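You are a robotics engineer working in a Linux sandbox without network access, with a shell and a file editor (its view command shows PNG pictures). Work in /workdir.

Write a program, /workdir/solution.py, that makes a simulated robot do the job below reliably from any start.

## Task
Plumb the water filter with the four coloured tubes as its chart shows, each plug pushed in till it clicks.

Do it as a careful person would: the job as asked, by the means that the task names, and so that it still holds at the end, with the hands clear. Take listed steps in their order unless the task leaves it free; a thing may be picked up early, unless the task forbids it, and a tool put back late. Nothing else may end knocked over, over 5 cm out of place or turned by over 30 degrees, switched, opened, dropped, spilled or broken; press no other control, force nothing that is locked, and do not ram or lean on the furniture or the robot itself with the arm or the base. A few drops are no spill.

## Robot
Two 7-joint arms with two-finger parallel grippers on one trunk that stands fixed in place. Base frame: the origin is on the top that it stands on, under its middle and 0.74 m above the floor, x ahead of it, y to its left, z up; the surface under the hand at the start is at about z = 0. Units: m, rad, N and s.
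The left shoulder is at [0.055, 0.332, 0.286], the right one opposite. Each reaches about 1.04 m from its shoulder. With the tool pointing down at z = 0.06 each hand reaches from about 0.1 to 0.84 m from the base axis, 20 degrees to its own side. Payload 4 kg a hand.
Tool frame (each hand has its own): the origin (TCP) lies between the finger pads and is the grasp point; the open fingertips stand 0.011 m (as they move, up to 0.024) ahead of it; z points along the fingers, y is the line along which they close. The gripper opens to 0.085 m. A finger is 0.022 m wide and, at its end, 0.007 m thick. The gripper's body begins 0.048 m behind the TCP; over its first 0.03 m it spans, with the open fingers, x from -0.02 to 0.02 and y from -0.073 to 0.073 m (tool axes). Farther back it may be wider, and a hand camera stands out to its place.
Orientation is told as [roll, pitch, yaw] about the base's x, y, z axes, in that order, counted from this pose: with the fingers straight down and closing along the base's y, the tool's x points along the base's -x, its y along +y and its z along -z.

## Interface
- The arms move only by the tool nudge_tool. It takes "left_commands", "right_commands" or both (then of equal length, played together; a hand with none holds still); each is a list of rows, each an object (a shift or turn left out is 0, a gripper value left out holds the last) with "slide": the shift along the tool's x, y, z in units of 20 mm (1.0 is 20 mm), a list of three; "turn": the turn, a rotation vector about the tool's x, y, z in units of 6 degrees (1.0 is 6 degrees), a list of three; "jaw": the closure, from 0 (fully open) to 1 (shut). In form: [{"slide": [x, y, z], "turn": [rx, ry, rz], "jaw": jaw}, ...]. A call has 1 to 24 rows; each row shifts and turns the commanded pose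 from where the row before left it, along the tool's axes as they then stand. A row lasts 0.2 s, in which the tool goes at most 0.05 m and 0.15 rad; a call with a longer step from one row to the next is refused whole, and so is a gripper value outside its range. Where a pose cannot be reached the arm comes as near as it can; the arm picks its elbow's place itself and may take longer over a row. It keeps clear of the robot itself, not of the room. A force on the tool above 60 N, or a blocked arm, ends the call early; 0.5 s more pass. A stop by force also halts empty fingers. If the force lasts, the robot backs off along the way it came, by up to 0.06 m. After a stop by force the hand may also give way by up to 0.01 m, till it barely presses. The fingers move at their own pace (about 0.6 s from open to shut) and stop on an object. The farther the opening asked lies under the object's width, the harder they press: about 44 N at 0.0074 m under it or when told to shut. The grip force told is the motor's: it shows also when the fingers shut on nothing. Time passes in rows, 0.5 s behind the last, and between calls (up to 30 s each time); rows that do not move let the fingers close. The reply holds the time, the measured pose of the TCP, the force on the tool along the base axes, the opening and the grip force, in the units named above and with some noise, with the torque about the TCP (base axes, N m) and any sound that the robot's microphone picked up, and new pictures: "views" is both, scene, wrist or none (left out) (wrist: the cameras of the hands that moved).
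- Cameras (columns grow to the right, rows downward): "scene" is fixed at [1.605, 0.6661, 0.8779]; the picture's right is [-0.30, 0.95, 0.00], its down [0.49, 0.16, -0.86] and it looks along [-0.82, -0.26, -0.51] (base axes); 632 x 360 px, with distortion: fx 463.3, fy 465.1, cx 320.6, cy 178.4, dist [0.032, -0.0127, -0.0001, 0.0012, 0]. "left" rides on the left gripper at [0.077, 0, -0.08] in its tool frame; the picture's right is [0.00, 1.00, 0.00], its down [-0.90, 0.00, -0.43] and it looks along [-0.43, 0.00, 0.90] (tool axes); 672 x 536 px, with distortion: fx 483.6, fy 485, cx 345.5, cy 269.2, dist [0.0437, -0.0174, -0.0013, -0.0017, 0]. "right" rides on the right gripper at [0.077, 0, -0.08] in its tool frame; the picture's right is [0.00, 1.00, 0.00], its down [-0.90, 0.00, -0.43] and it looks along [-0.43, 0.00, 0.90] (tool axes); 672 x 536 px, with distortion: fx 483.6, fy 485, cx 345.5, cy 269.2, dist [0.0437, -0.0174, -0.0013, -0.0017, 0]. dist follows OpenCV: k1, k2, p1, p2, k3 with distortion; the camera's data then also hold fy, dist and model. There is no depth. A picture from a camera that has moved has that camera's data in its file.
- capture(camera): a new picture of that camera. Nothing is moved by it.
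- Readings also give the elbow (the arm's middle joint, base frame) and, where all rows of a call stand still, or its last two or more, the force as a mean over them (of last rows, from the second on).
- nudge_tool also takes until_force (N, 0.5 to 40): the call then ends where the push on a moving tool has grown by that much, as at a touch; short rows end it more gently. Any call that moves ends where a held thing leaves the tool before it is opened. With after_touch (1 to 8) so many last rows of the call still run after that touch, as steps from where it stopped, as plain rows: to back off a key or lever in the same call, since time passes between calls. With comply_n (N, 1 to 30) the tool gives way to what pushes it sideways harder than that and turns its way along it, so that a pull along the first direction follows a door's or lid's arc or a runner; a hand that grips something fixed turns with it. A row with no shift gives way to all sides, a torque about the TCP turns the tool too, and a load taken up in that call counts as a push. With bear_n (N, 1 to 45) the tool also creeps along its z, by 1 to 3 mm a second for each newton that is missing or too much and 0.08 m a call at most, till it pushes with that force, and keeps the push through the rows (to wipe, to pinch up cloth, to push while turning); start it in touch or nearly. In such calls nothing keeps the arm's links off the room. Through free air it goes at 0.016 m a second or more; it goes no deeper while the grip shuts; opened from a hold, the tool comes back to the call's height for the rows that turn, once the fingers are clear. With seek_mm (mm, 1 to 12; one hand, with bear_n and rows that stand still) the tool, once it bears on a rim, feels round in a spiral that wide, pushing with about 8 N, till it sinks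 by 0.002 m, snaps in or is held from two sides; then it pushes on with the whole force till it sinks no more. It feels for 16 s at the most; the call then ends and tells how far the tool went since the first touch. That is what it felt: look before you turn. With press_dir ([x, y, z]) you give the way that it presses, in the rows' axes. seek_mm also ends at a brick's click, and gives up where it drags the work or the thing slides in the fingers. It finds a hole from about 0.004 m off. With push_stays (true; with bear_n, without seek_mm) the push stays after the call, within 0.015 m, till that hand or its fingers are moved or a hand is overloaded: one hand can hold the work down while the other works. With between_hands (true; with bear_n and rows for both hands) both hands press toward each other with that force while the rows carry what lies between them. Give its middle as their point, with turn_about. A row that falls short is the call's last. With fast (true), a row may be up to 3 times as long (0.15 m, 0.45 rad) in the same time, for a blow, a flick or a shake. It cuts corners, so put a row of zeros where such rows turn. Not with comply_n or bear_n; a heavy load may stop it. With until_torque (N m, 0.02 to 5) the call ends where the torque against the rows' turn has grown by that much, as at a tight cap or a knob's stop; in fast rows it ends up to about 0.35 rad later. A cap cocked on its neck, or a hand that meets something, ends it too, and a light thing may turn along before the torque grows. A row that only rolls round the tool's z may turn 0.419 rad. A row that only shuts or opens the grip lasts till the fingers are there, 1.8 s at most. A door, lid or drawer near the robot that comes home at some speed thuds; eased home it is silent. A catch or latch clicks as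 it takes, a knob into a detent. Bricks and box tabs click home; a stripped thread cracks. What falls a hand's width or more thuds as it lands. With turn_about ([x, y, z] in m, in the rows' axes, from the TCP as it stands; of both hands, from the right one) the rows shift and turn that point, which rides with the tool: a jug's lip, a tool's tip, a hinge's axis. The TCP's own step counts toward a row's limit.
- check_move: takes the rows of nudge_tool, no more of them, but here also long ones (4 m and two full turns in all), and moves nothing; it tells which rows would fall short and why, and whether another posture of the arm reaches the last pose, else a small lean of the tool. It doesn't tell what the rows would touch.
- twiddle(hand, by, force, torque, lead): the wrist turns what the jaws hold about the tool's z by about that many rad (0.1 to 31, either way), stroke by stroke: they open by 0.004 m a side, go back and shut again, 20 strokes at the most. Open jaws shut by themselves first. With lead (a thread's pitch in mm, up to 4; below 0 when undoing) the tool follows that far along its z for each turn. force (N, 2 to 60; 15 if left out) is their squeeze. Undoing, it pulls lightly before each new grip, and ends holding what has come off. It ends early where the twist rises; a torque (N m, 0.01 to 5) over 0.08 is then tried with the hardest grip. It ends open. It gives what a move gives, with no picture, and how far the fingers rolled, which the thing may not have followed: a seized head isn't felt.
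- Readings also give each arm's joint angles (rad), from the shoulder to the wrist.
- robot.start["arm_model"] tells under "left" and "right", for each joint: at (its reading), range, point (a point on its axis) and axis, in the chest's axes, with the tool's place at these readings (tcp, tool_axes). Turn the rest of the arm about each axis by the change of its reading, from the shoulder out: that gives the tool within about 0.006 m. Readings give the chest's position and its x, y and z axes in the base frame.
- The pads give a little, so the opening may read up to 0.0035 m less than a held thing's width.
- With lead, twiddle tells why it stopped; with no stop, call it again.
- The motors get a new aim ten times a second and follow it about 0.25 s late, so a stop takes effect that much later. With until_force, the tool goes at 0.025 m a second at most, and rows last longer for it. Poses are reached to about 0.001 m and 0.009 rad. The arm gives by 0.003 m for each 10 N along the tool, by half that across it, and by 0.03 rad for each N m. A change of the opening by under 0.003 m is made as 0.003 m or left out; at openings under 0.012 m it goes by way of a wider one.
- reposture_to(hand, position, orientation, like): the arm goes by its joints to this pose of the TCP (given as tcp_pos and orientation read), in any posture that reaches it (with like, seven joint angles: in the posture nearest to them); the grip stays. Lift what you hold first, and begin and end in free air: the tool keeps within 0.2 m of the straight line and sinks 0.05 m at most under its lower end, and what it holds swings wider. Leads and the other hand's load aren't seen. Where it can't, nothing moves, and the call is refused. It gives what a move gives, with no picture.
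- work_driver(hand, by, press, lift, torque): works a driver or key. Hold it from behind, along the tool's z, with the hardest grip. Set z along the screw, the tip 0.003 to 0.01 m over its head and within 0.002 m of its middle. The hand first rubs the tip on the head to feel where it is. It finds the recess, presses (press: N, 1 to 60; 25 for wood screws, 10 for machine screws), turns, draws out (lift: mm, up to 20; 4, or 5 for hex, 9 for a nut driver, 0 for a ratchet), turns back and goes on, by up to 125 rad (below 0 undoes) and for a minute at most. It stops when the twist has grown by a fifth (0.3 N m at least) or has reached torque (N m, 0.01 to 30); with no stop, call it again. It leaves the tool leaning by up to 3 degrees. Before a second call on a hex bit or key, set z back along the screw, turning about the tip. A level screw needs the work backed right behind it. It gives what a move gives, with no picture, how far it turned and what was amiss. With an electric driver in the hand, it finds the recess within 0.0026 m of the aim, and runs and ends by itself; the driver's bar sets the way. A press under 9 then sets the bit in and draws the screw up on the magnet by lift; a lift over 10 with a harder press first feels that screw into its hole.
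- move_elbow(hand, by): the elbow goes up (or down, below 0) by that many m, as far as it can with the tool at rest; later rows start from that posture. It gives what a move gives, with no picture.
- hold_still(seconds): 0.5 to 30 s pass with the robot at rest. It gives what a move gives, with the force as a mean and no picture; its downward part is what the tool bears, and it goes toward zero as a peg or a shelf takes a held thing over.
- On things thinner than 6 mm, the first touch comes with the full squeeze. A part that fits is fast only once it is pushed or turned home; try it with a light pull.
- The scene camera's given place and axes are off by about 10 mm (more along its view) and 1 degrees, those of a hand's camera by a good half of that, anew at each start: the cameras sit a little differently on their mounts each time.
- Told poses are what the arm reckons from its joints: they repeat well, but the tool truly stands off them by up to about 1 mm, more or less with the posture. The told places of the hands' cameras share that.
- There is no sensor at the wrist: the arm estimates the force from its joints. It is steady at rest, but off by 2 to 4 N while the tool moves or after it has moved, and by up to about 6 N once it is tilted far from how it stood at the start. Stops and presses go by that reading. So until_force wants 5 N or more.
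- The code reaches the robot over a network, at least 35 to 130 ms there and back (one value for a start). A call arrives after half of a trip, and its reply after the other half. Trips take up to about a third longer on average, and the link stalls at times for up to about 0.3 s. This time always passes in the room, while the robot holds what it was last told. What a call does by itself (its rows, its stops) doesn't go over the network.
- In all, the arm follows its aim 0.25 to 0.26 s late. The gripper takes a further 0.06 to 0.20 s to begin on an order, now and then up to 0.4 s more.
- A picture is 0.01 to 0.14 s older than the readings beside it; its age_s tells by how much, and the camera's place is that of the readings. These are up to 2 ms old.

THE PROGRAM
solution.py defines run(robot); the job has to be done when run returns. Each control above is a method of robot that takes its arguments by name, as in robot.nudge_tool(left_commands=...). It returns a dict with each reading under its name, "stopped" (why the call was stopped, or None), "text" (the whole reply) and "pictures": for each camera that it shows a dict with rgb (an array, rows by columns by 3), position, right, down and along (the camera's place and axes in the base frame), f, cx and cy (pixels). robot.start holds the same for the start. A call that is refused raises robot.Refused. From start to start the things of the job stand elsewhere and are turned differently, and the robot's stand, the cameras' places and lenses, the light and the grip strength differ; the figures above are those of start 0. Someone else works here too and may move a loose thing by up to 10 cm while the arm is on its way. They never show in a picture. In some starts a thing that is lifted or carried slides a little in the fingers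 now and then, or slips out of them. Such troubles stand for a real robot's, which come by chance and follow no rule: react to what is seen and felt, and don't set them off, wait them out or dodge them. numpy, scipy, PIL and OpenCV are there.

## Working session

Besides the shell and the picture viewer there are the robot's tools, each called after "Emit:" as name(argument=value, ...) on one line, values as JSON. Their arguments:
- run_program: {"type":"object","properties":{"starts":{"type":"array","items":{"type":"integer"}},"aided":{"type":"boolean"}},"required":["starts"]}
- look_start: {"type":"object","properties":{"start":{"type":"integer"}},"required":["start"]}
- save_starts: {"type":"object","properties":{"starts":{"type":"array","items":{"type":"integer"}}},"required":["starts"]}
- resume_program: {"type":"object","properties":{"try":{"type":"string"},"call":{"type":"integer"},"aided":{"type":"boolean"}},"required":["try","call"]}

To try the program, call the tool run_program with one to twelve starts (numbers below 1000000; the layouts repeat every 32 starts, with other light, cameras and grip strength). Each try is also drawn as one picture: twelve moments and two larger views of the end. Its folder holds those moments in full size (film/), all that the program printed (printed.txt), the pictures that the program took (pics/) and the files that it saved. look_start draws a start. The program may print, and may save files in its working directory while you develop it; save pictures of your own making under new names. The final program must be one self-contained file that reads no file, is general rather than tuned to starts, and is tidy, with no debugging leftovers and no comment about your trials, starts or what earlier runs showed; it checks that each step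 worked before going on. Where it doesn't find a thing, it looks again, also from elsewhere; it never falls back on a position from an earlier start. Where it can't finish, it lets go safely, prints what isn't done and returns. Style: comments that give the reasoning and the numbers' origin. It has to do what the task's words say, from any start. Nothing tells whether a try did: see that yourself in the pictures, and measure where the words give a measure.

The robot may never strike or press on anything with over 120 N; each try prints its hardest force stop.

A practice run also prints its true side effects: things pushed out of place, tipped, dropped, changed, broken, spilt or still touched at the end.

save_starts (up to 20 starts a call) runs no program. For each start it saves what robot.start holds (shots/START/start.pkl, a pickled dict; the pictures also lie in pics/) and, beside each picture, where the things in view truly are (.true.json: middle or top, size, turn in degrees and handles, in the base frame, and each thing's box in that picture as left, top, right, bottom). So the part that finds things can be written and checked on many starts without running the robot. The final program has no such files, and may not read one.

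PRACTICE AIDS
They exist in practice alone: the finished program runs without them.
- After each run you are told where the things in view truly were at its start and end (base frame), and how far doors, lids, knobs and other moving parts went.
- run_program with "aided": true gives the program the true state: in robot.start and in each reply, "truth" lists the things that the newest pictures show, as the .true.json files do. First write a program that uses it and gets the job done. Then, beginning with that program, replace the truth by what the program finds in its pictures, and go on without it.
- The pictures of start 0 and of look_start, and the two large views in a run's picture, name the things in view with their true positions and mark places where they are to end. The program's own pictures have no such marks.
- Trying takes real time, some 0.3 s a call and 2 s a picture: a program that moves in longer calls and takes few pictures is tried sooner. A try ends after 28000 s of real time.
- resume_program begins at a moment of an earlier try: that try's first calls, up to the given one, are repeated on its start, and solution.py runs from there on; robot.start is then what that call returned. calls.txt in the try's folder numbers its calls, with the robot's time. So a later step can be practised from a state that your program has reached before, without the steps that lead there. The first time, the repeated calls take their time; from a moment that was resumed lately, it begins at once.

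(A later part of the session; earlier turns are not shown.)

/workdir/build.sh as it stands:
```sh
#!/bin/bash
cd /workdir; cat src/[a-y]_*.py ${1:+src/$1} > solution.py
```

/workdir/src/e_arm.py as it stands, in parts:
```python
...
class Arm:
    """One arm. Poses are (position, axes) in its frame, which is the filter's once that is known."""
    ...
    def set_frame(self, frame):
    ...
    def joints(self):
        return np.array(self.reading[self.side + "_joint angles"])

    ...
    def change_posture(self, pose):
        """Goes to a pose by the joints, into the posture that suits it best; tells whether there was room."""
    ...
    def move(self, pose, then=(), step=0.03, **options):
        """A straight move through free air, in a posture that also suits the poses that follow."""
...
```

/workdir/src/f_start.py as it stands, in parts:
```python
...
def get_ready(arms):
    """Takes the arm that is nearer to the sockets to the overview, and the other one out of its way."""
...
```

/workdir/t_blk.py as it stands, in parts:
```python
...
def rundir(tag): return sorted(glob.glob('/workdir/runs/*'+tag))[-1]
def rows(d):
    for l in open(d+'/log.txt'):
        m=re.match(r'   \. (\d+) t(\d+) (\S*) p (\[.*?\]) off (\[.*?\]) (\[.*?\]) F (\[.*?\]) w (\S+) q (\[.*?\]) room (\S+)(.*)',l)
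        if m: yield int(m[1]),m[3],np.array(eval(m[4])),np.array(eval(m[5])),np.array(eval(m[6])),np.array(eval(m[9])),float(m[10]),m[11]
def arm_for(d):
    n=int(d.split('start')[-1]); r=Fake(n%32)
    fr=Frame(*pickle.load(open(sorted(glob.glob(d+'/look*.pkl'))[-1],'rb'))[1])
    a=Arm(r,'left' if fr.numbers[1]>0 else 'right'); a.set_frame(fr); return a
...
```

```bash
cd /workdir && cat src/g_*.py
```

```text
# ---------------------------------------------------------------- taking hold

TILT = 20                 # keeps the hand off the canisters and the spout while a level plug goes in
PLUG_SIZE, TUBE_SIZE = 0.016, 0.006
TRAVEL = 0.07             # fingertips at this height pass over the plugs that are in
ROLLS = (0, 7, -7, 14, -14, 21, -21)


def raised(pose, height):
    """The pose moved straight up or down till the fingertips are at this height."""
    return pose[0] + (height - pose[0][2] - FINGERTIP * pose[1][2, 2]) * Z, pose[1]


def drawn_back(pose):
    """The pose drawn back along the fingers till their tips are at travelling height, by 4 cm at least."""
    far = (raised(pose, TRAVEL)[0][2] - pose[0][2]) / -pose[1][2, 2]
    return pose[0] - max(far, 0.04) * pose[1][:, 2], pose[1]


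class Grip:
    """A way to take a plug or a tube from above, with the fingers 8 mm wider than it. Their tips reach
    past its axis by sink, or as far as keeps their corners 1 mm off the table. They stay behind its
    middle by back: 2 mm keep them off the face when a plug is home. The cost says how much a plainer
    grip is preferred, in metres of gap."""

    def __init__(self, thing, size=PLUG_SIZE, tilt=TILT, roll=0.0, aside=0.0, back=0.002, sink=0.006, flip=False):
        self.thing, self.size, self.opening, self.lean = thing, size, size + 0.008, (tilt, roll, flip)
        level = axes_along(thing.axes[:, 0])
        axes = level @ hand_axes(tilt, roll, 0 if flip else 180)
        middle = thing.middle - back * level[:, 0] + aside * axes[:, 1]
        corner = 0.011 * abs(axes[2, 0]) + (self.opening / 2 + 0.007) * abs(axes[2, 1])
        drop = min(sink, middle[2] - corner - 0.001)
        self.sink, self.lowest = drop / -axes[2, 2], middle[2] - drop - corner
        self.bite = drop + 0.007 * abs(axes[2, 0])        # the lower end of tilted pads reaches deeper
        self.pose = middle + (self.sink - FINGERTIP) * axes[:, 2], axes
        self.cost = 0.00005 * abs(roll) + 0.3 * abs(aside) + 0.2 * abs(back) - 0.2 * self.bite - 0.6 * min(self.bite, 0.003)

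    def gap(self, points, own):
        """The least room that the fingers have on their way down, leaving out a few stray points. A finger
        is 7 mm thick at its end and 12 mm a little higher; only the thing's own colour may lie between them."""
        x, y, z = ((points - self.pose[0]) @ self.pose[1]).T
        x, y = np.abs(x), np.abs(y) - self.opening / 2
        outer = 0.007 + np.clip(0.4 * (FINGERTIP - z), 0, 0.005)
        gaps = np.max([x - 0.011, y - outer, z - FINGERTIP, np.where(own, -y, -1.0)], axis=0)
        if self.lowest > TUBE_SIZE - 0.0005:
            # The tips pass over tubes on the table, though the cloud shows these up to 12 mm high.
            gaps = gaps[points[:, 2] > 0.012]
        corners = self.pose[0] + [(a, b, FINGERTIP) for a in (-0.011, 0.011) for b in (-0.02, 0.02)] @ self.pose[1].T
        return min(np.sort(np.r_[gaps, np.ones(6)])[5], corners[:, 0].min() + 0.002)


def plug_grips(plug):
    """Grips that can take a plug into its socket."""
    grips = [Grip(plug, PLUG_SIZE, TILT, roll, aside, back, sink) for roll in ROLLS
             for aside in (0.0, 0.0015, -0.0015) for back in (0.002, 0.005) for sink in (0.006, 0.002, -0.0016)]
    return [grip for grip in grips if grip.bite > 0.0004]


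def handles(arm, scene, plug, skip):
    """Grips that can move a plug: on itself or on its tube, the nearer the better, from either side.
    For far ones the hand has to lean along the face, toward the shoulder. skip rules out the plug
    and so many places behind it."""
    def leans(thing):
        inward = np.sign(arm.joint_points[1, 1] - thing.middle[1]) * axes_along(thing.axes[:, 0])[1, :2] * (-1, 1)
        return [(sign * tilt, sign * roll, sign < 0) for sign in (1, -1)
                for tilt, roll in ((0, 0), (18, 0), (-18, 0), (0, 12), (0, -12), *np.outer((18, 26, 34, 42), inward).round())]

    grips = [Grip(plug, PLUG_SIZE, tilt, roll, 0.0, back, sink, flip) for tilt, roll, flip in leans(plug)
             for back in (0.0, 0.007, -0.007) for sink in (0.004, 0.001) if plug.match > 0.8 and not skip]
    for number, place in enumerate(scene.trace(plug)[skip:skip + 40]):
        place.middle[2] = max(place.middle[2] - 0.004, TUBE_SIZE / 2)      # the cloud is fat on top
        for tilt, roll, flip in leans(place):
            grips.append(Grip(place, TUBE_SIZE, tilt, roll, back=0.0, flip=flip))
            grips[-1].cost += 0.0005 + 0.00015 * number + 0.00004 * abs(tilt)
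    for grip in grips:
        grip.cost += 0.001 * (grip.pose[1][0, 0] < 0.2)
    return [grip for grip in grips if grip.bite > -0.0012]


def best_grip(arm, scene, grips):
    """The grip within the arm's reach that has the best gap (3 mm is plenty) for its cost, and that gap."""
    rated = []
    for thing, group in itertools.groupby(grips, lambda grip: grip.thing):
        near = np.linalg.norm(scene.points[:, :2] - thing.middle[:2], axis=1) < 0.06
        points, last = scene.points[near], scene.views[-1]
        # A point that the latest view shows in the thing's colour is part of it or lies under it.
        own = (scene.colours[near] == thing.colour) | (last.sample(last.tints[0], points)[:, thing.colour] > 0.5)
        stems = scene.stems[np.linalg.norm(scene.stems - thing.middle, axis=1) < 0.06]
        points, own = np.vstack([points, stems]), np.r_[own, np.ones(len(stems), bool)]
        rated += [(grip, grip.gap(points, own)) for grip in group if arm.may_reach(grip.pose)]

    def worth_of(grip, gap):
        return min(gap, 0.003, 3 * gap) - grip.cost

    best, best_worth, rooms = (None, -1.0), -1.0, {}
    for grip, gap in sorted(rated, key=lambda r: -worth_of(*r)):
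        if worth_of(grip, gap) < best_worth or len(rooms) > 150:
            break
        if (grip.thing, grip.lean) not in rooms:
            rooms[grip.thing, grip.lean] = arm.room_at(grip.pose, drawn_back(grip.pose))
        room = rooms[grip.thing, grip.lean]
        worth = worth_of(grip, gap) - 0.2 * max(0.0, 0.015 - room)
        if room > 0.003 and worth > best_worth:
            best, best_worth = (grip, gap), worth
    return best


def hover(arm, grip):
    """Goes over a grip with the fingers ready, and gives the view from there."""
    arm.open_to(grip.opening)
    arm.move(drawn_back(grip.pose), [grip.pose])
    return arm.look()


def take(arm, grip):
    """Goes down to a grip and shuts the fingers, unless they have landed on something."""
    if abs(arm.width - grip.opening) > 0.003:
        arm.open_to(grip.opening)
    arm.move(drawn_back(grip.pose), [grip.pose])
    if arm.rehearse(arm.joints, [grip.pose]) < -0.005:
        raise Trouble("no clear way for the arm")
    arm.slide(grip.pose, 0.005, until_force=8)
    short = (grip.pose[0] - arm.pose[0]) @ grip.pose[1][:, 2]
    log("down short %.1f" % (1000 * short), arm.force)
    if short > max(grip.sink, 0.0) + 0.002:
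        raise Trouble("the fingers landed on something")
    arm.open_to(0.0)
    log("width", arm.width)
    if not -0.003 < arm.width - grip.size < 0.0013:
        raise Trouble("the fingers missed")
    arm.holding = True


def let_go(arm):
    """Opens the fingers and draws them back. A bent tube springs round and would wedge in a narrow opening."""
    arm.open_to(0.034 if arm.holding else min(arm.width + 0.008, FULL_OPENING))
    arm.holding = False
    arm.prepare([drawn_back(arm.aim)])
    arm.slide(drawn_back(arm.aim), 0.015)


def set_down(arm):
    """Lowers what is held till it rests, clear of the face, and takes the fingers out from among the tubes."""
    if arm.holding:
        arm.slide((arm.aim[0] + max(0.0, 0.08 - arm.aim[0][0]) * X, arm.aim[1]), 0.005, until_force=8)
        arm.slide(raised(arm.aim, 0.009), 0.005, until_force=6)
    if arm.holding or arm.aim[0][2] < raised(arm.aim, TRAVEL - 0.005)[0][2]:
        let_go(arm)


# ---------------------------------------------------------------- freeing a plug

def over(values, limit):
    return np.maximum(values - limit, 0.0)


def shortened(vectors, length):
    return vectors * over(1, length / (np.linalg.norm(vectors, axis=1, keepdims=True) + 1e-6))


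def free_place(arm, scene, plug, grip, drawback, tries):
    """Where to take a grip so that the plug comes to lie in the open, within reach and toward the face:
    the hand's pose, and whether the fingers can get there along the table. Costs are in metres of way;
    drawback gives the tube's own for places and yaws of the plug. The more tries have been in vain,
    the farther the plug has to go."""
    handle = grip.thing.middle
    riding = cKDTree([p[:2] for p in (plug.at(TIP * X), plug.middle, *(place.middle for place in scene.trace(plug)[:22]))])
    stays = (scene.colours != plug.colour) | (riding.query(scene.points[:, :2])[0] > 0.018)
    others = cKDTree(np.vstack([np.unique(scene.points[stays, :2], axis=0), (9.0, 9.0)]))

    def clearance(points):
        return np.minimum(others.query(points[..., :2])[0], points[..., 0] + 0.02).min(axis=-1)

    def way_is_free(start, ways, width):
        """Whether a thing can slide these ways without coming closer to a tube than it is."""
        least = clearance(start + ways[:, None] * np.linspace(0.1, 1, 19)[:, None])
        return least > min(width / 2 + 0.009, clearance(start[None]) - 0.003)

    shifts = np.mgrid[-0.14:0.141:0.01, -0.2:0.201:0.01, 0:1].reshape(3, -1).T
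    hand_slides = way_is_free(handle, shifts, grip.size)
    hand_cost = np.linalg.norm(shifts, axis=1) + 8 * over(0.022, clearance((handle + shifts)[:, None]))
    # The plug follows a pull in full, but across the tube it lags: by 45 mm at 150 mm from the grip,
    # and like a beam's end with the cube of that length. Let go, the tube takes back some 15 mm and
    # most of the hand's turn; but the plug turns by 3 rad for each metre that it goes sideways.
    lever = plug.middle - handle
    lag, (along, left) = 0.045 * (np.linalg.norm(lever) / 0.15) ** 3, axes_along(plug.axes[:, 0] * (1, 1, 0)).T[:2]
    options = []
    for angle in np.radians(np.arange(-45, 46, 15)):
        moved = shifts + turn(angle * Z) @ lever - lever
        pulled = np.outer(moved @ along, along)
        moved = shortened(pulled + shortened(moved - pulled, lag), 0.015)
        middle, yaw = plug.middle + moved, plug.yaw + angle / 3 + 3 * moved @ left
        back = np.outer(np.cos(yaw), X) + np.outer(np.sin(yaw), Y)
        body = middle[:, None] + back[:, None] * np.array([[-0.02], [0.0], [0.02]])
        slides = hand_slides & way_is_free(plug.middle, moved, PLUG_SIZE)
        wrist = middle + (FINGERTIP - HAND_BALLS[0, 2]) * (np.sin(np.radians(TILT)) * back + np.cos(np.radians(TILT)) * Z)
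        # Beyond 1.5 rad of yaw the last joint may be at its limit.
        astray = (np.linalg.norm(middle[:, :2] - np.clip(middle[:, :2], (0.05, -0.24), (0.2, 0.15)), axis=1)
                  + over(np.linalg.norm(wrist - arm.joint_points[1], axis=1), 0.69) + 0.1 * over(np.abs(yaw), 1.5))
        cost = (hand_cost + 0.04 * ~slides + 0.04 * abs(angle) + 0.1 * over(np.abs(yaw), 0.9) + 4 * astray + drawback(middle, yaw)
                + 8 * over(0.03 + 0.002 * tries, clearance(body)) + 8 * over(0.02 + 0.015 * tries, np.linalg.norm(moved, axis=1)))
        options += [(cost[n], angle, n, slides[n], middle[n]) for n in np.argsort(cost)[:12]]
    for cost, angle, n, slides, middle in sorted(options):
        spin = turn(angle * Z)
        pose = handle + shifts[n] + spin @ (grip.pose[0] - handle), spin @ grip.pose[1]
        if arm.room_at(pose, drawn_back(pose)) > 0.005:
            log("free place", 1000 * shifts[n], round(np.degrees(angle)), "cost %.3f" % cost, slides, "to", 1000 * middle)
            return pose, slides
    raise Trouble("no free place for the plug")


def free_plug(arm, scene, plug, skip, drawback, tries):
    """Brings a plug that the fingers cannot get at into the open."""
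    grip, gap = best_grip(arm, scene, handles(arm, scene, plug, skip))
    if grip is not None:
        scene.add(hover(arm, grip))
        grip, gap = best_grip(arm, scene, handles(arm, scene, plug, skip))
    if grip is None or gap < -0.004:
        raise Trouble("no room for the fingers on the tube")
    log("handle", grip.thing, grip.size, grip.lean, "sink %.1f gap %.1f" % (1000 * grip.sink, 1000 * gap))
    (place, axes), along_table = free_place(arm, scene, plug, grip, drawback, tries)
    take(arm, grip)
    place += arm.aim[0] - grip.pose[0]    # the fingers may have stopped a little short
    for pose in arm.aim, (place, axes):
        arm.move((pose[0] + 0.003 * Z, pose[1]) if along_table else raised(pose, TRAVEL - 0.01), step=0.01, until_force=9)
    arm.slide((place + 0.001 * Z, axes), 0.005, until_force=6)
    let_go(arm)


# ---------------------------------------------------------------- plugging in

STAND_OFF = 0.015         # from here the camera sees past the stem to its socket
DEPTH = TIP - HOME        # how deep the stem is in once it has clicked
# How the hand rocks a plug that jams under the push, as (metres lower, degrees of pitch).
# The tilted pads push a little above the axis, so it mostly wants its body lower.
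ROCKING = [(0.001, 0), (0.004, 1), (0.006, 3), (0.0, 0), (-0.003, -3)]


class Held:
    """A plug in the hand, kept in the tool's axes."""

    def __init__(self, plug, pose):
        self.colour = plug.colour
        self.middle, self.axes = pose[1].T @ (plug.middle - pose[0]), pose[1].T @ plug.axes

    def plug(self, pose):
        return Plug(self.colour, pose[0] + pose[1] @ self.middle, pose[1] @ self.axes)

    def pose_for(self, tip, roll):
        """The hand's pose that points the plug at the face with its tip at a place."""
        axes = hand_axes(TILT, roll)
        axes = Rotation.align_vectors([-X], [axes @ self.axes[:, 0]])[0].as_matrix() @ axes
        return tip - axes @ (self.middle + TIP * self.axes[:, 0]), axes


def take_plug(arm, grip):
    take(arm, grip)
    # The pads centre the plug and turn it till two flats lie against them.
    held = Held(grip.thing, arm.pose)
    along = unit(held.axes[:, 0] * (1, 0, 1))
    held.middle, held.axes = held.middle * (1, 0, 1), np.c_[along, Y, np.cross(along, Y)]
    return held


def over_socket(home):
    return raised((home[0] + 0.045 * X, home[1]), TRAVEL)


def socket_roll(arm, held, socket):
    """The least roll of the hand at which the arm has good room at a socket, else the roomiest."""
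    rooms = {}
    for roll in (*ROLLS, 30, -30):
        home = held.pose_for(SOCKETS[socket] - DEPTH * X, roll)
        rooms[roll] = arm.room_at(home, over_socket(home))
        if rooms[roll] > 0.012:
            break
    if max(rooms.values()) < 0.002:
        raise Trouble("the socket is out of reach")
    return max(rooms, key=rooms.get)


def push_home(arm, mouth):
    """Pushes the plug, whose stem is in its socket, till it clicks; tells whether it did. The arm and
    the pads give about 1 mm for each 1.5 N."""
    position, axes = arm.pose[0], arm.aim[1]
    ahead = 0.0
    arm.heard.clear()

    def push(lower, pitch):
        nonlocal ahead
        ahead = min(ahead + np.clip((24 - arm.force[0]) / 1500, -0.002, 0.004), 0.042)
        spin = turn(np.radians(pitch) * Y)
        stopped = arm.slide((mouth + spin @ (position - mouth) - ahead * X - lower * Z, spin @ axes), 0.004)
        return stopped or any("snap" in sound for sound in arm.heard)

    ended = False
    while not ended and arm.force[0] < 19 and ahead < 0.04:
        ended = push(*ROCKING[0])
    for rock in ROCKING[1:]:
        ended = ended or push(*rock)
    log("push", arm.heard, "ahead %.1f" % (1000 * ahead), arm.force)
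    arm.slide(arm.pose, 0.005)
    return any("snap" in sound for sound in arm.heard)


def find_hole(arm, held, socket, roll):
    """Looks at the plug in the hand and at its socket, and moves the stem in till it bears. Gives the
    socket's mouth as the arm reckons it, or None if the stem is not in."""
    view = arm.look()
    seen = fit_edges(view, held.plug(arm.pose), np.array([0.0025, 0.0008, 0.002]), np.array([0.02, 0.08, 0.02]))
    mouth = SOCKETS[socket] + socket_shift(view)
    log("before", held.plug(arm.pose), "seen", seen, "shift", 1000 * (mouth - SOCKETS[socket]))
    held = Held(seen, arm.pose)

    def depth():
        return mouth[0] - held.plug(arm.pose).at(TIP * X)[0]

    arm.slide(held.pose_for(mouth + 0.005 * X, roll), 0.004, until_force=7)
    arm.slide(held.pose_for(mouth - 0.013 * X, roll), 0.003, until_force=7)
    log("touch", "depth %.1f" % (1000 * depth()), 1000 * (held.plug(arm.pose).at(TIP * X) - mouth), arm.force)
    if depth() < 0.004:
        tip = held.middle + TIP * held.axes[:, 0]
        stopped = arm.play([{}, {}], bear_n=10, seek_mm=4, press_dir=(arm.aim[1].T @ -X).tolist(), turn_about=tip.tolist())
        arm.aim = arm.pose
        log("SEEK", "depth %.1f" % (1000 * depth()), 1000 * (held.plug(arm.pose).at(TIP * X) - mouth), stopped)
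    return mouth if depth() > 0.004 else None


def plug_in(arm, grip, socket, woven):
    """Takes a plug to its socket and pushes it in; tells whether it clicked. woven says that its tube
    runs under a loop that the plug has to be lifted out of."""
    roll = socket_roll(arm, Held(grip.thing, Grip(grip.thing).pose), socket)
    held = take_plug(arm, grip)
    before, home = (held.pose_for(SOCKETS[socket] + out * X, roll) for out in (STAND_OFF, -DEPTH))
    # A tube that snags must not be torn from its plug, nor pull another plug out, which takes over 10 N.
    arm.move(drawn_back(arm.aim), step=0.01, until_force=9)
    above = over_socket(home)
    corner = above[0] + (arm.aim[0][1] - above[0][1]) * Y, above[1]
    if woven and arm.room_at(corner) > 0.01:
        # The loop rises with the tube and would catch on the fingers, but near the face it is held down.
        arm.move(corner, [above], 0.01, until_force=9)
    arm.move(above, [before, home], 0.015, until_force=9)
    for _ in range(2):
        arm.move(before, [home], 0.01, until_force=9)
        log("carried", "roll", roll, arm.force, arm.width)
        if arm.width < 0.0145:
            raise Trouble("the plug slipped out of the fingers")
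        mouth = find_hole(arm, held, socket, roll)
        if mouth is not None:
            clicked = push_home(arm, mouth)
            let_go(arm)
            # A fresh grip takes the strain off a plug that has jammed.
            return clicked or press_home(arm, held.colour, socket)
        arm.slide((arm.aim[0] + 0.008 * X, arm.aim[1]), 0.004)
    raise Trouble("the stem did not find its socket")


def stands_out(view, colour, socket):
    """The plug in a socket as a near view shows it, and how far it stands out from home."""
    shift = socket_shift(view)
    guess = plug_at_socket(colour, socket, 0.003)
    guess.middle += shift
    plug = fit_plug([view], guess, np.array([0.005, 0.0007, 0.0004]), np.array([0.3, 0.02, 0.02]))
    log("seated", plug, 1000 * shift)
    return plug, plug.middle[0] - shift[0] - HOME


def press_home(arm, colour, socket):
    """Sees to a plug that is in its socket but perhaps not home: one that has not clicked stands out
    by 4 mm or more. Tells whether it is home."""
    plug = plug_at_socket(colour, socket, 0.003)
    roll = socket_roll(arm, Held(plug, Grip(plug).pose), socket)
    plug, out = stands_out(hover(arm, Grip(plug, roll=roll)), colour, socket)
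    if plug.match < 0.8:
        raise Trouble("the plug is not in its socket")
    if out < 0.002:
        return True
    take_plug(arm, Grip(plug, roll=roll))
    clicked = push_home(arm, plug.at((HOME + out) * X))
    let_go(arm)
    return clicked
```

```bash
cd /workdir && cat src/h_*.py src/z_try.py
```

```text
# ---------------------------------------------------------------- the job

# Overlapping views of the table; they are staggered, so that a tube's height shows whichever way it runs.
SURVEY = [hand_pose(0.12, -0.21, 0.25, -12), hand_pose(0.17, -0.09, 0.25, -12), hand_pose(0.23, -0.05, 0.24, 0, 10),
          hand_pose(0.11, 0.02, 0.25, -12, 12), hand_pose(0.15, 0.13, 0.23, -12, 17)]
# Where those views are moved to when a step has failed, so that what was hidden shows.
ELSEWHERE = np.array([(0, 0, 0), (0.025, -0.03, -0.01), (0, -0.05, 0.02)])
PATIENCE = 6              # rounds on one plug before another tube has its turn
ROUNDS = 8 * 10           # ten for each plug


def survey(arm, shift):
    arm.open_to(FULL_OPENING)
    views = []
    for position, axes in SURVEY if arm.aim[0][1] < -0.03 else SURVEY[::-1]:
        pose = position + shift, axes
        # A view that the arm cannot get to may be done without.
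        with contextlib.suppress(Trouble):
            # With the upper arm bent back over the shoulder, rows would wind up the first joint.
            if arm.joints[1] > 0 or not arm.change_posture(pose):
                arm.move(pose)
            views.append(arm.look())
    if len(views) < 3:
        raise Trouble("the table could not be looked at")
    return Scene(views)


def look_closer(arm, scene, plug, grip):
    """The plug as it shows from over a grip on it. The scene takes that view in."""
    view = hover(arm, grip)
    places = plug.middle + np.mgrid[-0.008:0.009:0.002, -0.008:0.009:0.002, 0:1].reshape(3, -1).T
    if not any(found.axes[:, 0] @ plug.axes[:, 0] > 0.8 for found in match_plugs([view], plug.colour, places)):
        raise Trouble("the plug has moved")
    plug = fit_plug([view, *scene.views_of(plug)], plug, np.array([0.003, 0.003, 0.003]), np.array([0.05, 0.1, 0.1]))
    if plug.middle[2] < LYING + 0.002 and abs(plug.axes[2, 0]) < 0.08:
        # One that lies flat on the table is told best by the near view alone.
        flat = Plug(plug.colour, np.r_[plug.middle[:2], LYING], axes_along(plug.axes[:, 0] * (1, 1, 0)))
        plug = fit_plug([view], flat, np.array([0.002, 0.002, 0.0002]), np.array([0.05, 0.01, 0.1]))
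    log("closer", plug)
    if plug.match < 0.75:
        raise Trouble("the plug has moved")
    scene.add(view)
    return plug


class Tube:
    """One of the four tubes: its two sockets, which of them it is plugged into, and how the work on
    it has gone since its last click."""

    def __init__(self, colour, chart):
        self.colour = colour
        self.sockets = [socket for socket, wanted in enumerate(chart) if wanted == colour]
        self.plugged = []
        self.rounds = self.setbacks = 0
        # Plugged in, it hovers over the table as half an ellipse, 0.185 deep.
        ends, angles = SOCKET_Y[self.sockets], np.linspace(0, np.pi, 60)
        self.centre, self.radii = np.array([0, ends.mean()]), np.array([0.185, np.ptp(ends) / 2])
        self.loop = self.centre + self.radii * np.c_[np.sin(angles), np.cos(angles)]

    @property
    def done(self):
        return len(self.plugged) == 2

    def strain(self, middle, yaw):
        """How far the loose plug is from where it would lie without friction, if the other is in:
        a tube springs back to a U 0.08 wide."""
        rests = [(0.03, y + 0.08 * np.sign(self.centre[1] - y), LYING) for y in SOCKET_Y[self.plugged]]
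        return sum(np.linalg.norm(middle - rest, axis=-1) + 0.06 * np.abs(yaw) for rest in rests)

    def crosses(self, other):
        """Whether the chart has the two tubes run over each other."""
        return other is not self and self.sockets[0] < other.sockets[1] and other.sockets[0] < self.sockets[1]

    def weaves(self, plug, socket):
        """Whether a plug would have to be lifted out of this tube's loop to get to a socket."""
        inside = np.linalg.norm((plug.middle[:2] - self.centre) / self.radii) < 1
        return inside and not self.sockets[0] < socket < self.sockets[1]

    def loose_plugs(self, scene):
        """Its loose plugs, from left to right. If none shows, the tube is followed from its plugged
        end, and its far end is taken for the plug."""
        plugs = []
        for rough in scene.rough_plugs(self.colour, self.plugged)[:4]:
            views = scene.views_of(rough)
            if views and len(plugs + self.plugged) < 2 and all(np.linalg.norm(rough.middle - p.middle) > 0.015 for p in plugs):
                plug = fit_plug(views, rough, np.array([0.003, 0.003, 0.004]), np.array([0.05, 0.1, 0.15]))
                log("  loose", rough, plug)
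                if rough.match + plug.match > 1.6 and plug.middle[2] > 0:
                    plugs.append(plug)
                    scene.add_stem(plug)
        if not plugs and self.plugged:
            ends = scene.trace(plug_at_socket(self.colour, self.plugged[0]))[-1:]
            plugs = [Plug(self.colour, end.middle, end.axes @ FACING) for end in ends]
        return sorted(plugs, key=lambda plug: plug.middle[1])

    def choices(self, scene):
        """The steps that could come next, as (plug, socket, the places that the fingers will have to get at)."""
        plugs = self.loose_plugs(scene)
        if self.plugged:
            return [(plug, socket, [plug.middle[:2]]) for plug in plugs for socket in set(self.sockets) - set(self.plugged)]
        steps = []
        for end, side in ((0, 1), (-1, -1)) if plugs else ():
            plug, socket = plugs[end], self.sockets[end]
            # The other plug must stay on its own side, or the tube would cross itself. It is dragged
            # along to within 0.21 of the socket.
            apart = side * (plugs[-1 - end].middle[1] - SOCKET_Y[socket])
            if apart > 0.03:
                steps.append((plug, socket, [plug.middle[:2], (0.11, SOCKET_Y[socket] + side * np.clip(apart, 0.08, 0.21))]))
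        return steps


def next_step(arm, scene, tubes):
    """The tube, plug and socket to do next. A tube that is half done is finished first, as it sprawls
    over the others, and one that has given much trouble waits. Next comes one that is to cross no
    other, before their loops lie in its way. Else the order is taken in which the finished loops
    least hinder the fingers and enclose the fewest loose plugs."""
    done = [tube for tube in tubes if tube.done]
    choices = {tube: steps for tube in tubes if not tube.done and (steps := tube.choices(scene))}
    if not choices:
        raise Trouble("no loose plug shows")

    def hindrance(step, earlier):
        plug, socket, places = step
        return sum(sum(1 - ramp(np.linalg.norm(tube.loop - place, axis=1).min(), 0.02, 0.045) for place in places)
                   + 1.5 * tube.weaves(plug, socket) for tube in (*done, *earlier))

    def rank(tube, step):
        later = min(sum(min(hindrance(other, (tube, *order[:n])) for other in choices[order[n]]) for n in range(len(order)))
                    for order in itertools.permutations(set(choices) - {tube}))
        gap = best_grip(arm, scene, plug_grips(step[0]))[1]
        far = abs(step[0].middle[1] - SOCKET_Y[step[1]])
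        log("  rank", step[0], step[1], "now %.2f later %.2f gap %.1f" % (hindrance(step, ()), later, 1000 * gap))
        return hindrance(step, ()) + later + 1.5 * (1 - ramp(gap, -0.004, 0.001)) - 0.5 * far

    def urgency(tube):
        return tube.rounds // PATIENCE, not tube.plugged, any(tube.crosses(other) for other in tubes)

    first = min(map(urgency, choices))
    tube, step = min(((tube, step) for tube in choices if urgency(tube) == first for step in choices[tube]), key=lambda c: rank(*c))
    return tube, step[0], step[1]


def fetch(arm, scene, tubes, tube, plug, socket):
    """Plugs in a loose plug, or else brings it to where that can be done. Tells whether it clicked."""
    above = {other: places for other in tubes if other.done and (places := scene.under(plug, other.colour))}
    # A tube that runs under a loop and is then carried over it gets linked with it like a chain. Two that
    # cross anyway have the slack for that; from under any other it is drawn out first, if that will go.
    traps = [other for other in above if tube.rounds < PATIENCE and not other.crosses(tube)
             and scene.cuts(other.colour, plug.middle[None], SOCKETS[socket]) > 0]
    if not traps and tube.setbacks < 2 and plug.match > 0:
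        grip, gap = best_grip(arm, scene, plug_grips(plug))
        if grip is not None:
            plug = look_closer(arm, scene, plug, grip)
            grip, gap = best_grip(arm, scene, plug_grips(plug))
        # The cloud is a little fatter than the tubes, so when it takes long a tighter grip is worth a try.
        if grip is not None and gap > -0.0005 * min(tube.rounds, PATIENCE):
            woven = any(other.weaves(plug, socket) for other in above)
            log("grip", grip.lean, "sink %.1f gap %.1f" % (1000 * grip.sink, 1000 * gap), "woven" * int(woven))
            return plug_in(arm, grip, socket, woven)
        log("FREE gap %.1f" % (1000 * gap))
    log(*["TRAP %s %s" % (COLOURS[t.colour], above[t]) for t in traps])

    def drawback(middles, yaws):
        # Friction holds a plug little farther out than where it has been dragged to.
        holds = max(0.12, tube.strain(plug.middle, plug.yaw) - 0.01)
        return (2 * over(tube.strain(middles, yaws), holds)
                + sum(8 * over(scene.cuts(other.colour, middles, SOCKETS[socket]), -0.025) for other in traps))

    tube.setbacks = 0
    free_plug(arm, scene, plug, max((above[other][0] + 4 for other in traps), default=0), drawback, tube.rounds % PATIENCE)
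    return False


def plumb(arm, chart, home):
    """Looks at the table and does the next thing, till all plugs are in. home is the set of sockets
    whose plugs are known to be home and still show there."""
    tubes = [Tube(colour, chart) for colour in range(len(COLOURS))]
    troubles, doubted = 0, set()
    for rounds_left in range(ROUNDS, -1, -1):
        tube = None
        try:
            scene = survey(arm, ELSEWHERE[troubles % len(ELSEWHERE)])
            # A plug that has clicked may well be hidden under another tube.
            filled = {socket for socket, colour in enumerate(chart)
                      if scene.shows_in(socket, chart if socket in home else [colour])} - doubted
            home &= filled
            log("=== t", arm.reading["clock"], "filled", filled, "home", home if home != filled else "")
            if len(home) == len(SOCKETS) or not rounds_left:
                return
            for each in tubes:
                each.plugged = sorted(filled.intersection(each.sockets))
            if filled - home:
                socket = min(filled - home, key=lambda s: tubes[chart[s]].rounds)
                # Should it be a loose plug that only lies before the socket, the next round takes it for one.
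                tube, doubted = tubes[chart[socket]], {socket}
                clicked = press_home(arm, tube.colour, socket)
                doubted = set()
            else:
                doubted = set()
                tube, plug, socket = next_step(arm, scene, tubes)
                log("next", plug, socket)
                clicked = fetch(arm, scene, tubes, tube, plug, socket)
            troubles = 0
            tube.rounds += 1
            if clicked:
                home.add(socket)
                tube.rounds = tube.setbacks = 0
        except Trouble as trouble:
            log("TROUBLE", trouble)
            troubles += 1
            if tube:
                tube.rounds += 1
                tube.setbacks += 1
            set_down(arm)


def run(robot):
    chart, home = None, set()
    try:
        arm = get_ready(find_filter(robot))
        measure_filter(arm)
        chart = read_chart(arm)
        plumb(arm, chart, home)
    except Trouble as trouble:
        print(f"Stopped, as {trouble}.")
    if chart is None:
        print("Not done: no tube is plugged in.")
    elif len(home) < len(chart):
        missing = [f"{COLOURS[colour]} in socket {socket + 1}" for socket, colour in enumerate(chart) if socket not in home]
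        print("Not done (sockets counted from the left):", ", ".join(missing))
    else:
        print("All eight plugs are home.")


def log(*things):
    def show(t):
        if isinstance(t, Plug):
            return "<%s %.1f %.1f %.1f yaw %.1f pitch %.1f m%.2f>" % (COLOURS[t.colour][0], *(1000 * t.middle), np.degrees(t.yaw), np.degrees(np.arcsin(t.axes[2, 0])), t.match)
        if isinstance(t, np.ndarray):
            return str((t.round(4) if np.abs(t).max() < 0.05 else t.round(2)).tolist())
        return str(t)[:160]
    with open("log.txt", "a") as f:
        f.write(" ".join(show(t) for t in things) + "\n")


def spy():
    import pickle
    note, look, play, reposture = Arm.call, Arm.look, Arm.play, Arm.reposture
    state = {"n": 0, "what": ""}

    def noting(arm, control, **k):
        out = note(arm, control, **k)
        reply = arm.reading
        state["n"] += 1
        p, A = arm.pose
        log("   .", state["n"], "t%.0f" % reply["clock"], state["what"], "p", (1000 * p).round(1).tolist(), "off", (1000 * (p - arm.aim[0])).round(1).tolist(),
            np.degrees(turn_vector(A @ arm.aim[1].T)).round(1).tolist(), "F", arm.force.round(1).tolist(), "w", arm.width, "q", arm.joints.round(2).tolist(), "room %.3f" % arm.room(arm.joints),
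            *[l[:90] for l in reply["text"].splitlines() if l.startswith("heard")], ("STOP " + out[:100]) if out else "")
        return out

    def looking(arm):
        view = look(arm)
        state["n"] += 1
        log("   . %d LOOK" % state["n"])
        pickle.dump(({k: v for k, v in view.picture.items() if k != "rgb"}, arm.frame.numbers, arm.mount, arm.pose, arm.width), open("look%03d.pkl" % state["n"], "wb"))
        return view

    def playing(arm, rows, **o):
        state["what"] = "rows%d%s" % (len(rows), ",".join(o))
        return play(arm, rows, **o)

    def reposturing(arm, *a):
        state["what"] = "repost"
        return reposture(arm, *a)
    Arm.call, Arm.look, Arm.play, Arm.reposture = noting, looking, playing, reposturing


real_run = run


def run(robot):
    import traceback
    spy()
    try:
        real_run(robot)
    except Exception as e:
        open("log.txt", "a").write(traceback.format_exc())
        print("CRASH", repr(e)[:100])
```

```bash
cd /workdir && cat t_blk.py t_dec.py t_arm2.py brief.sh; ls runs
```

```text
from fake import *
import re,ast
def rundir(tag): return sorted(glob.glob('/workdir/runs/*'+tag))[-1]
def rows(d):
    for l in open(d+'/log.txt'):
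        m=re.match(r'   \. (\d+) t(\d+) (\S*) p (\[.*?\]) off (\[.*?\]) (\[.*?\]) F (\[.*?\]) w (\S+) q (\[.*?\]) room (\S+)(.*)',l)
        if m: yield int(m[1]),m[3],np.array(eval(m[4])),np.array(eval(m[5])),np.array(eval(m[6])),np.array(eval(m[9])),float(m[10]),m[11]
def arm_for(d):
    n=int(d.split('start')[-1]); r=Fake(n%32)
    fr=Frame(*pickle.load(open(sorted(glob.glob(d+'/look*.pkl'))[-1],'rb'))[1])
    a=Arm(r,'left' if fr.numbers[1]>0 else 'right'); a.set_frame(fr); return a
def edge(a,q):
    (p,A),pts,ax=a.chain(q); sh,el,wr=pts[[1,3,5]]
    u=unit(el-sh); lat=ax[3]; nrm=np.cross(u,lat)
    E=np.array([(x,-0.22,z) for x in(-0.105,-0.088) for z in np.arange(0.2,0.5051,0.005)]+[(x,y,0.505) for x in(-0.105,-0.088) for y in np.arange(-0.22,0.22,0.005)])
    L=(E-el)@np.c_[u,lat,nrm]; dist=np.linalg.norm(np.c_[np.maximum(L[:,0],0),L[:,1:]],axis=1); i=dist.argmin()
    return dist[i],L[i],E[i]
if __name__=='__main__':
  d=rundir('022_start87'); a=arm_for(d); print(a.frame.numbers,a.joint_points[1])
  for n,what,p,off,ang,q,room,rest in rows(d):
    di,L,E=edge(a,q)
    if di<0.093 or 'blocked' in rest: print(n,what,'%.3f'%di,L,E,'off %.1f'%np.linalg.norm(off),'BLOCK'*('blocked' in rest),np.linalg.norm(a.chain(q)[0][0]*1000-p).round(0))
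# offline decisions on a saved round: python t_dec.py TAG t ...
from rounds import *
import fake
exec(open('src/z_try.py').read().split('def spy')[0].replace('''    with open("log.txt", "a") as f:\n        f.write(''','    (str(things[:1]).count("  loose") or not things) or print(('). replace(' + "\\n")','))'),fake.__dict__)
class Done(Exception): pass
def setup(tag,t):
    d=rundir(tag); _,ns,after=min(rounds(d),key=lambda r:abs(r[0]-float(t))); vs=[getview(d,n) for n in ns]
    r=Fake(int(tag.split('start')[-1])%32); r.st['text']=''; r.st['stopped']=None; r.frame=vs[0].frame
    arms=[Arm(r,x) for x in('left','right')]; [a.set_frame(r.frame) for a in arms]; arm=get_ready(arms); arm.doubt=0
    return d,arm,Scene(vs),[getview(d,n) for n in after]
def stop(*a): raise Done()
if __name__=='__main__':
  tag=None
  for t in sys.argv[1:]:
    if 'start' in t: tag=t; continue
    t,_,rr=t.partition(':')
    d,arm,sc,after=setup(tag,t); t0=time.time(); tubes=tubes_for(sc)
    for x in tubes: x.rounds=int(rr or 0)
    tube,plug,socket=next_step(arm,sc,tubes); print('==>',tag,t,P(plug),socket,'%.1f s'%(time.time()-t0))
    fake.look_closer=lambda a,s,p,g:p; fake.hover=lambda a,g:sc.views[-1]; fake.take=stop; fake.plug_in=stop
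    try: fetch(arm,sc,tubes,tube,plug,socket)
    except Done: pass
    except Trouble as e: print('TROUBLE',e)
    print('%.1f s'%(time.time()-t0))
from fake import *
def log(*a): pass
import fake; fake.log=log
rng=np.random.default_rng(int(sys.argv[1]))
for n in map(int,sys.argv[2:]):
    r=Fake(n); r.st['text']=''; r.st['stopped']=None; t=time.time()
    arm=get_ready(r,r.frame); arm.doubt=0
    arm.move(CHART_VIEWS[0]); fails=[]; unreach=0
    empty=type('S',(),dict(points=np.zeros((0,3)),colours=np.zeros(0)))
    rooms=[round(arm.posture_for(p)[1],3) for p in SURVEY]
    for k in list(range(8))*5:
        st='survey'
        try:
            for pose in SURVEY if arm.aim[0][1] < -0.03 else SURVEY[::-1]:
                arm.move(pose)
                if 0 and any(pose is p for p in (SURVEY[0],SURVEY[-1])) and np.abs(arm.posture_for(pose)[0] - arm.joints).max() > 0.8: arm.change_posture(pose) or fails.append('nochange')
            pl=Plug(0,np.array([rng.uniform(.04,.21),rng.uniform(-.27,.25),.008]),turn(rng.uniform(-1.45,1.45)*Z)@FACING)
            g,_=best_grip(arm,empty,plug_grips(pl))
            if g is None: unreach+=1; continue
            st='hover'; over=drawn_back(g.pose); arm.move(over,[g.pose]); 
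            st='down'; arm.move(over,[g.pose]); arm.slide(g.pose); 
            if arm.room(arm.joints)<0: fails.append('room')
            held=Held(pl,g.pose); roll=socket_roll(arm,held,k)
            before, home = (held.pose_for(SOCKETS[k] + out * X, roll) for out in (STAND_OFF, -DEPTH))
            st='lift'; arm.move(drawn_back(arm.aim)); st='carry'; arm.move(over_socket(home), [before, home]); arm.move(before,[home]); arm.slide(home)
            if arm.room(arm.joints)<0: fails.append('room2')
            st='up'; arm.move(drawn_back(arm.aim))
        except Trouble as e:
            fails.append((st,str(e)[:12],k,(100*pl.middle[:2]).round().tolist(),round(np.degrees(pl.yaw)),arm.joints.round(1).tolist()))
    if fails: print(n,arm.side[0],min(rooms),'unreach',unreach,'rep',r.reposts,'min %.3f'%min(r.log[60:]),'t%.0f'%(time.time()-t),fails,flush=True)
#!/bin/bash
# brief.sh rundir-tag [pattern to drop]
grep -v '^   \.' $(ls -d runs/*$1 | tail -1)/log.txt | grep -Ev "^(rims|CAL|overview|  loose|width|carried|closer|  rank|${2:-zzz})" | sed 's/np.int64//g' | cut -c1-${W:-170}
003_start16
004_start16
005_start16
006_start16
009_start17
009_start19
009_start2
009_start7
009_start8
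010_start10
010_start18
010_start25
010_start28
010_start36
010_start56
010_start6
010_start62
011_start36
012_start10
012_start15
012_start16
012_start17
012_start18
012_start19
012_start2
012_start25
012_start28
012_start6
012_start7
012_start8
013_start19
013_start2
013_start8
014_start19
015_start19
016_start2
017_start2
018_start19
018_start8
019_start10
019_start16
019_start17
019_start25
019_start28
019_start6
020_start15
020_start16
020_start18
020_start2
020_start25
020_start28
020_start30
020_start7
021_start64
021_start65
021_start67
021_start68
021_start69
021_start73
021_start76
021_start92
022_start75
022_start77
022_start78
022_start84
022_start85
022_start86
022_start87
022_start88
022_start90
022_start91
022_start93
022_start95
```

```bash
cd /workdir && ./build.sh z_try.py && cat fake.py rounds.py && cat > t_blk2.py <<'E'
from t_blk import *
d=rundir('022_start87'); a=arm_for(d)
for n,what,p,off,ang,q,room,rest in rows(d):
    if 'blocked' in rest: print(n,what,'old %.3f new %.3f'%(room,a.room(q)))
# all other runs: lowest new room where not blocked
for d in sorted(glob.glob('runs/02[12]*')):
    a=arm_for(d); rs=[(a.room(q),n,room) for n,what,p,off,ang,q,room,rest in rows(d) if n>40]
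    print(d,[('%.3f'%x,n,o) for x,n,o in sorted(rs)[:3]])
E
python t_blk2.py
```

```text
# kinematic stand-in for the robot, for testing the motion planning offline
import sys,time,os,pickle,glob
import numpy as np
def load(g,files=None):
    for f in sorted(glob.glob('/workdir/src/[a-y]_*.py')):
        if files is None or os.path.basename(f)[0] in files: exec(compile(open(f).read(),f,'exec'),g)
load(globals())
def log(*a): pass
from dev import start
np.set_printoptions(precision=3,suppress=True,linewidth=200)
LOC={**pickle.load(open('/workdir/loc0.pkl','rb')),**pickle.load(open('/workdir/loc1.pkl','rb'))}
def frame_for(n):
    f=np.mean([v[:2] for k,v in LOC.items() if k%32==n%32],0)
    return Frame(*f,np.radians(-45 if f[1]>0 else -135))
class Fake:
    class Refused(Exception): pass
    def __init__(s,n):
        s.start=start(n); s.st=dict(s.start); s.frame=frame_for(n)
        s.k={d:Arm(s,d) for d in('left','right')}; s.f={d:Arm(s,d) for d in('left','right')}
        for a in s.f.values(): a.set_frame(s.frame)
        s.q={d:s.k[d].joints for d in s.k}; s.aim={d:s.k[d].pose for d in s.k}; s.log=[]; s.calls=0; s.reposts=0
    def reply(s):
        s.st=dict(s.st); s.calls+=1
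        for d in s.k:
            p,A=s.k[d].chain(s.q[d])[0]
            s.st[d+'_tcp_pos']=list(p); s.st[d+'_orientation']=list(Rotation.from_matrix(A@TOOL_DOWN).as_euler('xyz')); s.st[d+'_joint angles']=list(s.q[d])
        return s.st
    def nudge_tool(s,left_commands=None,right_commands=None,**k):
        d='left' if left_commands else 'right'
        for r in left_commands or right_commands:
            p,A=s.aim[d]; s.aim[d]=(p+A@np.array(r.get('slide',[0,0,0]))*0.02,A@turn(np.array(r.get('turn',[0,0,0]))*np.radians(6)))
            s.q[d]=np.clip(s.k[d].solve(s.q[d],s.aim[d],4)[0],*s.k[d].limits.T); s.log.append(s.f[d].room(s.q[d]))
        return s.reply()
    def reposture_to(s,hand,position,orientation,like):
        s.aim[hand]=(np.array(position),Rotation.from_euler('xyz',orientation).as_matrix()@TOOL_DOWN); s.reposts+=1
        q=s.k[hand].solve(np.array(like),s.aim[hand],5)[0]
        for t in np.linspace(s.q[hand],q,5): s.log.append(s.f[hand].room(t))
        s.q[hand]=q; return s.reply()
# python rounds.py tag t1 t2 ... : cloud and photos of the rounds that begin at these times
from t_scene import *
def rounds(d):
    out=[]; ls=[]
    for l in open(d+'/log.txt'):
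        if 'LOOK' in l:
            ls.append(int(l.split()[1]))
            if out: out[-1][2].append(ls[-1])
        if l.startswith('==='):
            if out: del out[-1][2][-len(SURVEY):]
            out.append((float(l.split()[2]),ls[-len(SURVEY):],[]))
    return out
CHART=[0,1,2,0,1,2,3,3]
def tubes_for(sc):
    tubes=[Tube(c,CHART) for c in range(4)]
    for t in tubes: t.plugged=[s for s in t.sockets if sc.shows_in(s,[t.colour])]
    return tubes
def photo(v,h,flip=True):
    im=(255*(v.rgb/255.)**0.8).astype(np.uint8)[::-1,::-1]
    return cv2.resize(im,(h*672//536,h),interpolation=cv2.INTER_AREA)
if __name__=='__main__':
    d=rundir(sys.argv[1]); R=rounds(d); rows=[]
    for t in sys.argv[2:]:
        _,ns,after=min(R,key=lambda r:abs(r[0]-float(t))); vs=[getview(d,n) for n in ns]
        sc=Scene(vs); pl=[p for t_ in tubes_for(sc) if not t_.done for p in t_.loose_plugs(sc)]
        im=show(sc,pl,[sc.trace(p) for p in pl if p.match>0.8],1250)[:370,110:930]
        ps=[photo(vs[2],370)]+[photo(getview(d,n),370) for n in after[:1]]; ps+=[ps[0]*0]*(2-len(ps))
        rows.append(np.hstack([im]+ps)); print(t,ns,after,len(sc.points))
    Image.fromarray(np.vstack(rows)).save('v/a.png')
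395 rows2 old -0.000 new -0.014
397 rows21 old 0.022 new -0.019
541 rows14until_force old 0.014 new -0.027
544 rows21 old 0.022 new -0.019
554 rows21 old 0.013 new -0.027
641 rows21 old -0.000 new -0.030
687 rows3 old 0.019 new -0.019
705 rows3 old 0.012 new -0.029
749 rows14until_force old 0.017 new -0.024
770 rows14until_force old 0.023 new -0.016
runs/021_start64 [('-0.004', 173, 0.021), ('0.009', 175, 0.028), ('0.009', 124, 0.03)]
runs/021_start65 [('-0.001', 266, 0.037), ('-0.001', 267, 0.037), ('-0.001', 263, 0.037)]
runs/021_start67 [('0.004', 61, 0.009), ('0.004', 62, 0.009), ('0.006', 78, 0.014)]
runs/021_start68 [('0.007', 62, 0.01), ('0.007', 63, 0.01), ('0.008', 79, 0.011)]
runs/021_start69 [('-0.019', 75, -0.006), ('-0.010', 77, -0.001), ('-0.010', 246, 0.026)]
runs/021_start73 [('-0.011', 208, 0.015), ('-0.011', 206, 0.015), ('-0.008', 184, 0.006)]
runs/021_start76 [('-0.002', 150, 0.025), ('0.002', 273, 0.029), ('0.003', 131, 0.003)]
runs/021_start92 [('0.004', 310, 0.006), ('0.005', 124, 0.016), ('0.005', 128, 0.015)]
runs/022_start75 [('-0.012', 355, -0.002), ('-0.012', 353, -0.003), ('-0.009', 356, 0.002)]
runs/022_start77 [('0.003', 162, 0.026), ('0.003', 163, 0.025), ('0.003', 161, 0.026)]
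runs/022_start78 [('0.003', 55, 0.006), ('0.004', 230, 0.005), ('0.004', 229, 0.005)]
runs/022_start84 [('0.003', 80, 0.014), ('0.003', 81, 0.014), ('0.005', 238, 0.021)]
runs/022_start85 [('-0.011', 158, 0.013), ('-0.011', 160, 0.014), ('0.001', 294, 0.028)]
runs/022_start86 [('-0.001', 227, 0.024), ('0.005', 236, 0.023), ('0.007', 96, 0.01)]
runs/022_start87 [('-0.030', 641, -0.0), ('-0.030', 642, 0.001), ('-0.029', 766, 0.008)]
runs/022_start88 [('0.006', 180, 0.017), ('0.014', 100, 0.015), ('0.015', 63, 0.015)]
runs/022_start90 [('-0.005', 104, 0.022), ('-0.005', 254, 0.023), ('-0.005', 255, 0.022)]
runs/022_start91 [('0.003', 293, 0.009), ('0.003', 295, 0.01), ('0.013', 61, 0.014)]
runs/022_start93 [('-0.001', 357, 0.027), ('0.002', 281, 0.027), ('0.002', 303, 0.03)]
runs/022_start95 [('-0.007', 229, 0.024), ('-0.007', 230, 0.024), ('-0.002', 267, -0.002)]
```

```bash
cd /workdir && python - <<'E'
s=open('t_arm2.py').read()
s=s.replace("arm=get_ready(r,r.frame); arm.doubt=0","arms=[Arm(r,x) for x in('left','right')]; [a.set_frame(r.frame) for a in arms]; arm=get_ready(arms); arm.doubt=0")
s=s.replace("dict(points=np.zeros((0,3)),colours=np.zeros(0)))","dict(points=np.zeros((0,3)),colours=np.zeros(0),stems=np.zeros((0,3)),views=[type('V',(),dict(tints=[0],sample=staticmethod(lambda a,p:np.zeros((0,4)))))]))")
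s=s.replace("list(range(8))*5","list(range(8))*2")
s=s.replace("                arm.move(pose)\n","                if arm.joints[1] > 0 or not arm.change_posture(pose): arm.move(pose)\n")
s=s.replace("if fails: print","print")
open('t_arm2.py','w').write(s)
E
(time python t_arm2.py 0 $(seq 0 15)) > l0.txt 2>&1 &
(time python t_arm2.py 0 $(seq 16 31)) > l1.txt 2>&1; wait; cat l0.txt l1.txt | cut -c1-400
```

```text
0 l 0.05 unreach 3 rep 22 min 0.011 t5 []
1 l 0.024 unreach 7 rep 22 min 0.005 t5 []
2 l 0.046 unreach 3 rep 23 min 0.006 t6 []
3 l 0.021 unreach 4 rep 20 min 0.013 t4 []
4 l 0.049 unreach 1 rep 17 min 0.006 t7 []
5 l 0.024 unreach 7 rep 16 min 0.010 t4 []
6 l 0.049 unreach 3 rep 13 min 0.010 t5 []
7 l 0.049 unreach 1 rep 30 min 0.013 t6 []
8 r 0.075 unreach 1 rep 105 min 0.009 t10 []
9 l 0.021 unreach 4 rep 21 min 0.003 t5 []
10 r 0.075 unreach 2 rep 118 min 0.011 t11 []
11 l 0.046 unreach 0 rep 27 min 0.004 t5 []
12 r 0.075 unreach 0 rep 75 min 0.011 t9 []
13 l 0.047 unreach 2 rep 17 min 0.008 t5 []
14 r 0.075 unreach 1 rep 96 min 0.003 t12 []
15 l 0.047 unreach 4 rep 13 min 0.013 t4 []

real	1m44.525s
user	1m39.414s
sys	0m0.115s
16 r 0.075 unreach 2 rep 99 min 0.003 t13 []
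17 l 0.048 unreach 6 rep 25 min 0.010 t5 []
18 l 0.049 unreach 2 rep 19 min 0.005 t6 []
19 l 0.045 unreach 4 rep 19 min 0.013 t4 []
20 l 0.05 unreach 1 rep 20 min 0.007 t7 []
21 r 0.075 unreach 0 rep 171 min 0.001 t15 [('carry', 'no clear way', 0, [10.0, -5.0], 7, [1.7, -0.5, 2.2, 2.5, 0.2, 0.4, -2.0])]
22 r 0.075 unreach 0 rep 100 min -0.007 t12 ['room', ('hover', 'no clear way', 6, [13.0, 15.0], 83, [1.0, 1.0, 2.1, 2.0, -0.6, 1.6, -1.0])]
23 l 0.046 unreach 1 rep 40 min 0.011 t7 []
24 l 0.046 unreach 5 rep 18 min 0.012 t5 []
25 r 0.075 unreach 2 rep 116 min 0.000 t12 []
26 r 0.075 unreach 2 rep 97 min 0.007 t10 []
27 l 0.047 unreach 0 rep 28 min 0.007 t6 []
28 l 0.047 unreach 0 rep 38 min 0.003 t7 []
29 r 0.075 unreach 1 rep 123 min 0.005 t11 []
30 l 0.043 unreach 4 rep 17 min 0.006 t4 []
31 l 0.048 unreach 3 rep 15 min 0.003 t4 []

real	2m8.177s
user	2m4.358s
sys	0m0.123s
```

```bash
cd /workdir && python t_dec.py 022_start87 205 2>&1 | cut -c1-200; python rounds.py 022_start87 205
```

```text
  rank <b 165.1 -102.9 12.4 yaw 104.2 pitch 5.5 m0.99> 6 now 2.50 later 3.10 gap 3.6
==> 022_start87 205 <b 165.1 -102.9 12.4 yaw 104.2 pitch 5.5 m0.99> 6 3.7 s
TRAP red [5, 6]
handle <b 129.2 156.5 9.1 yaw 131.7 pitch -13.6 m0.00> 0.006 (0, 0, True) sink 5.7 gap 3.9
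TROUBLE no free place for the plug
4.9 s
205 [127, 129, 131, 133, 135] [140, 150] 31887
```

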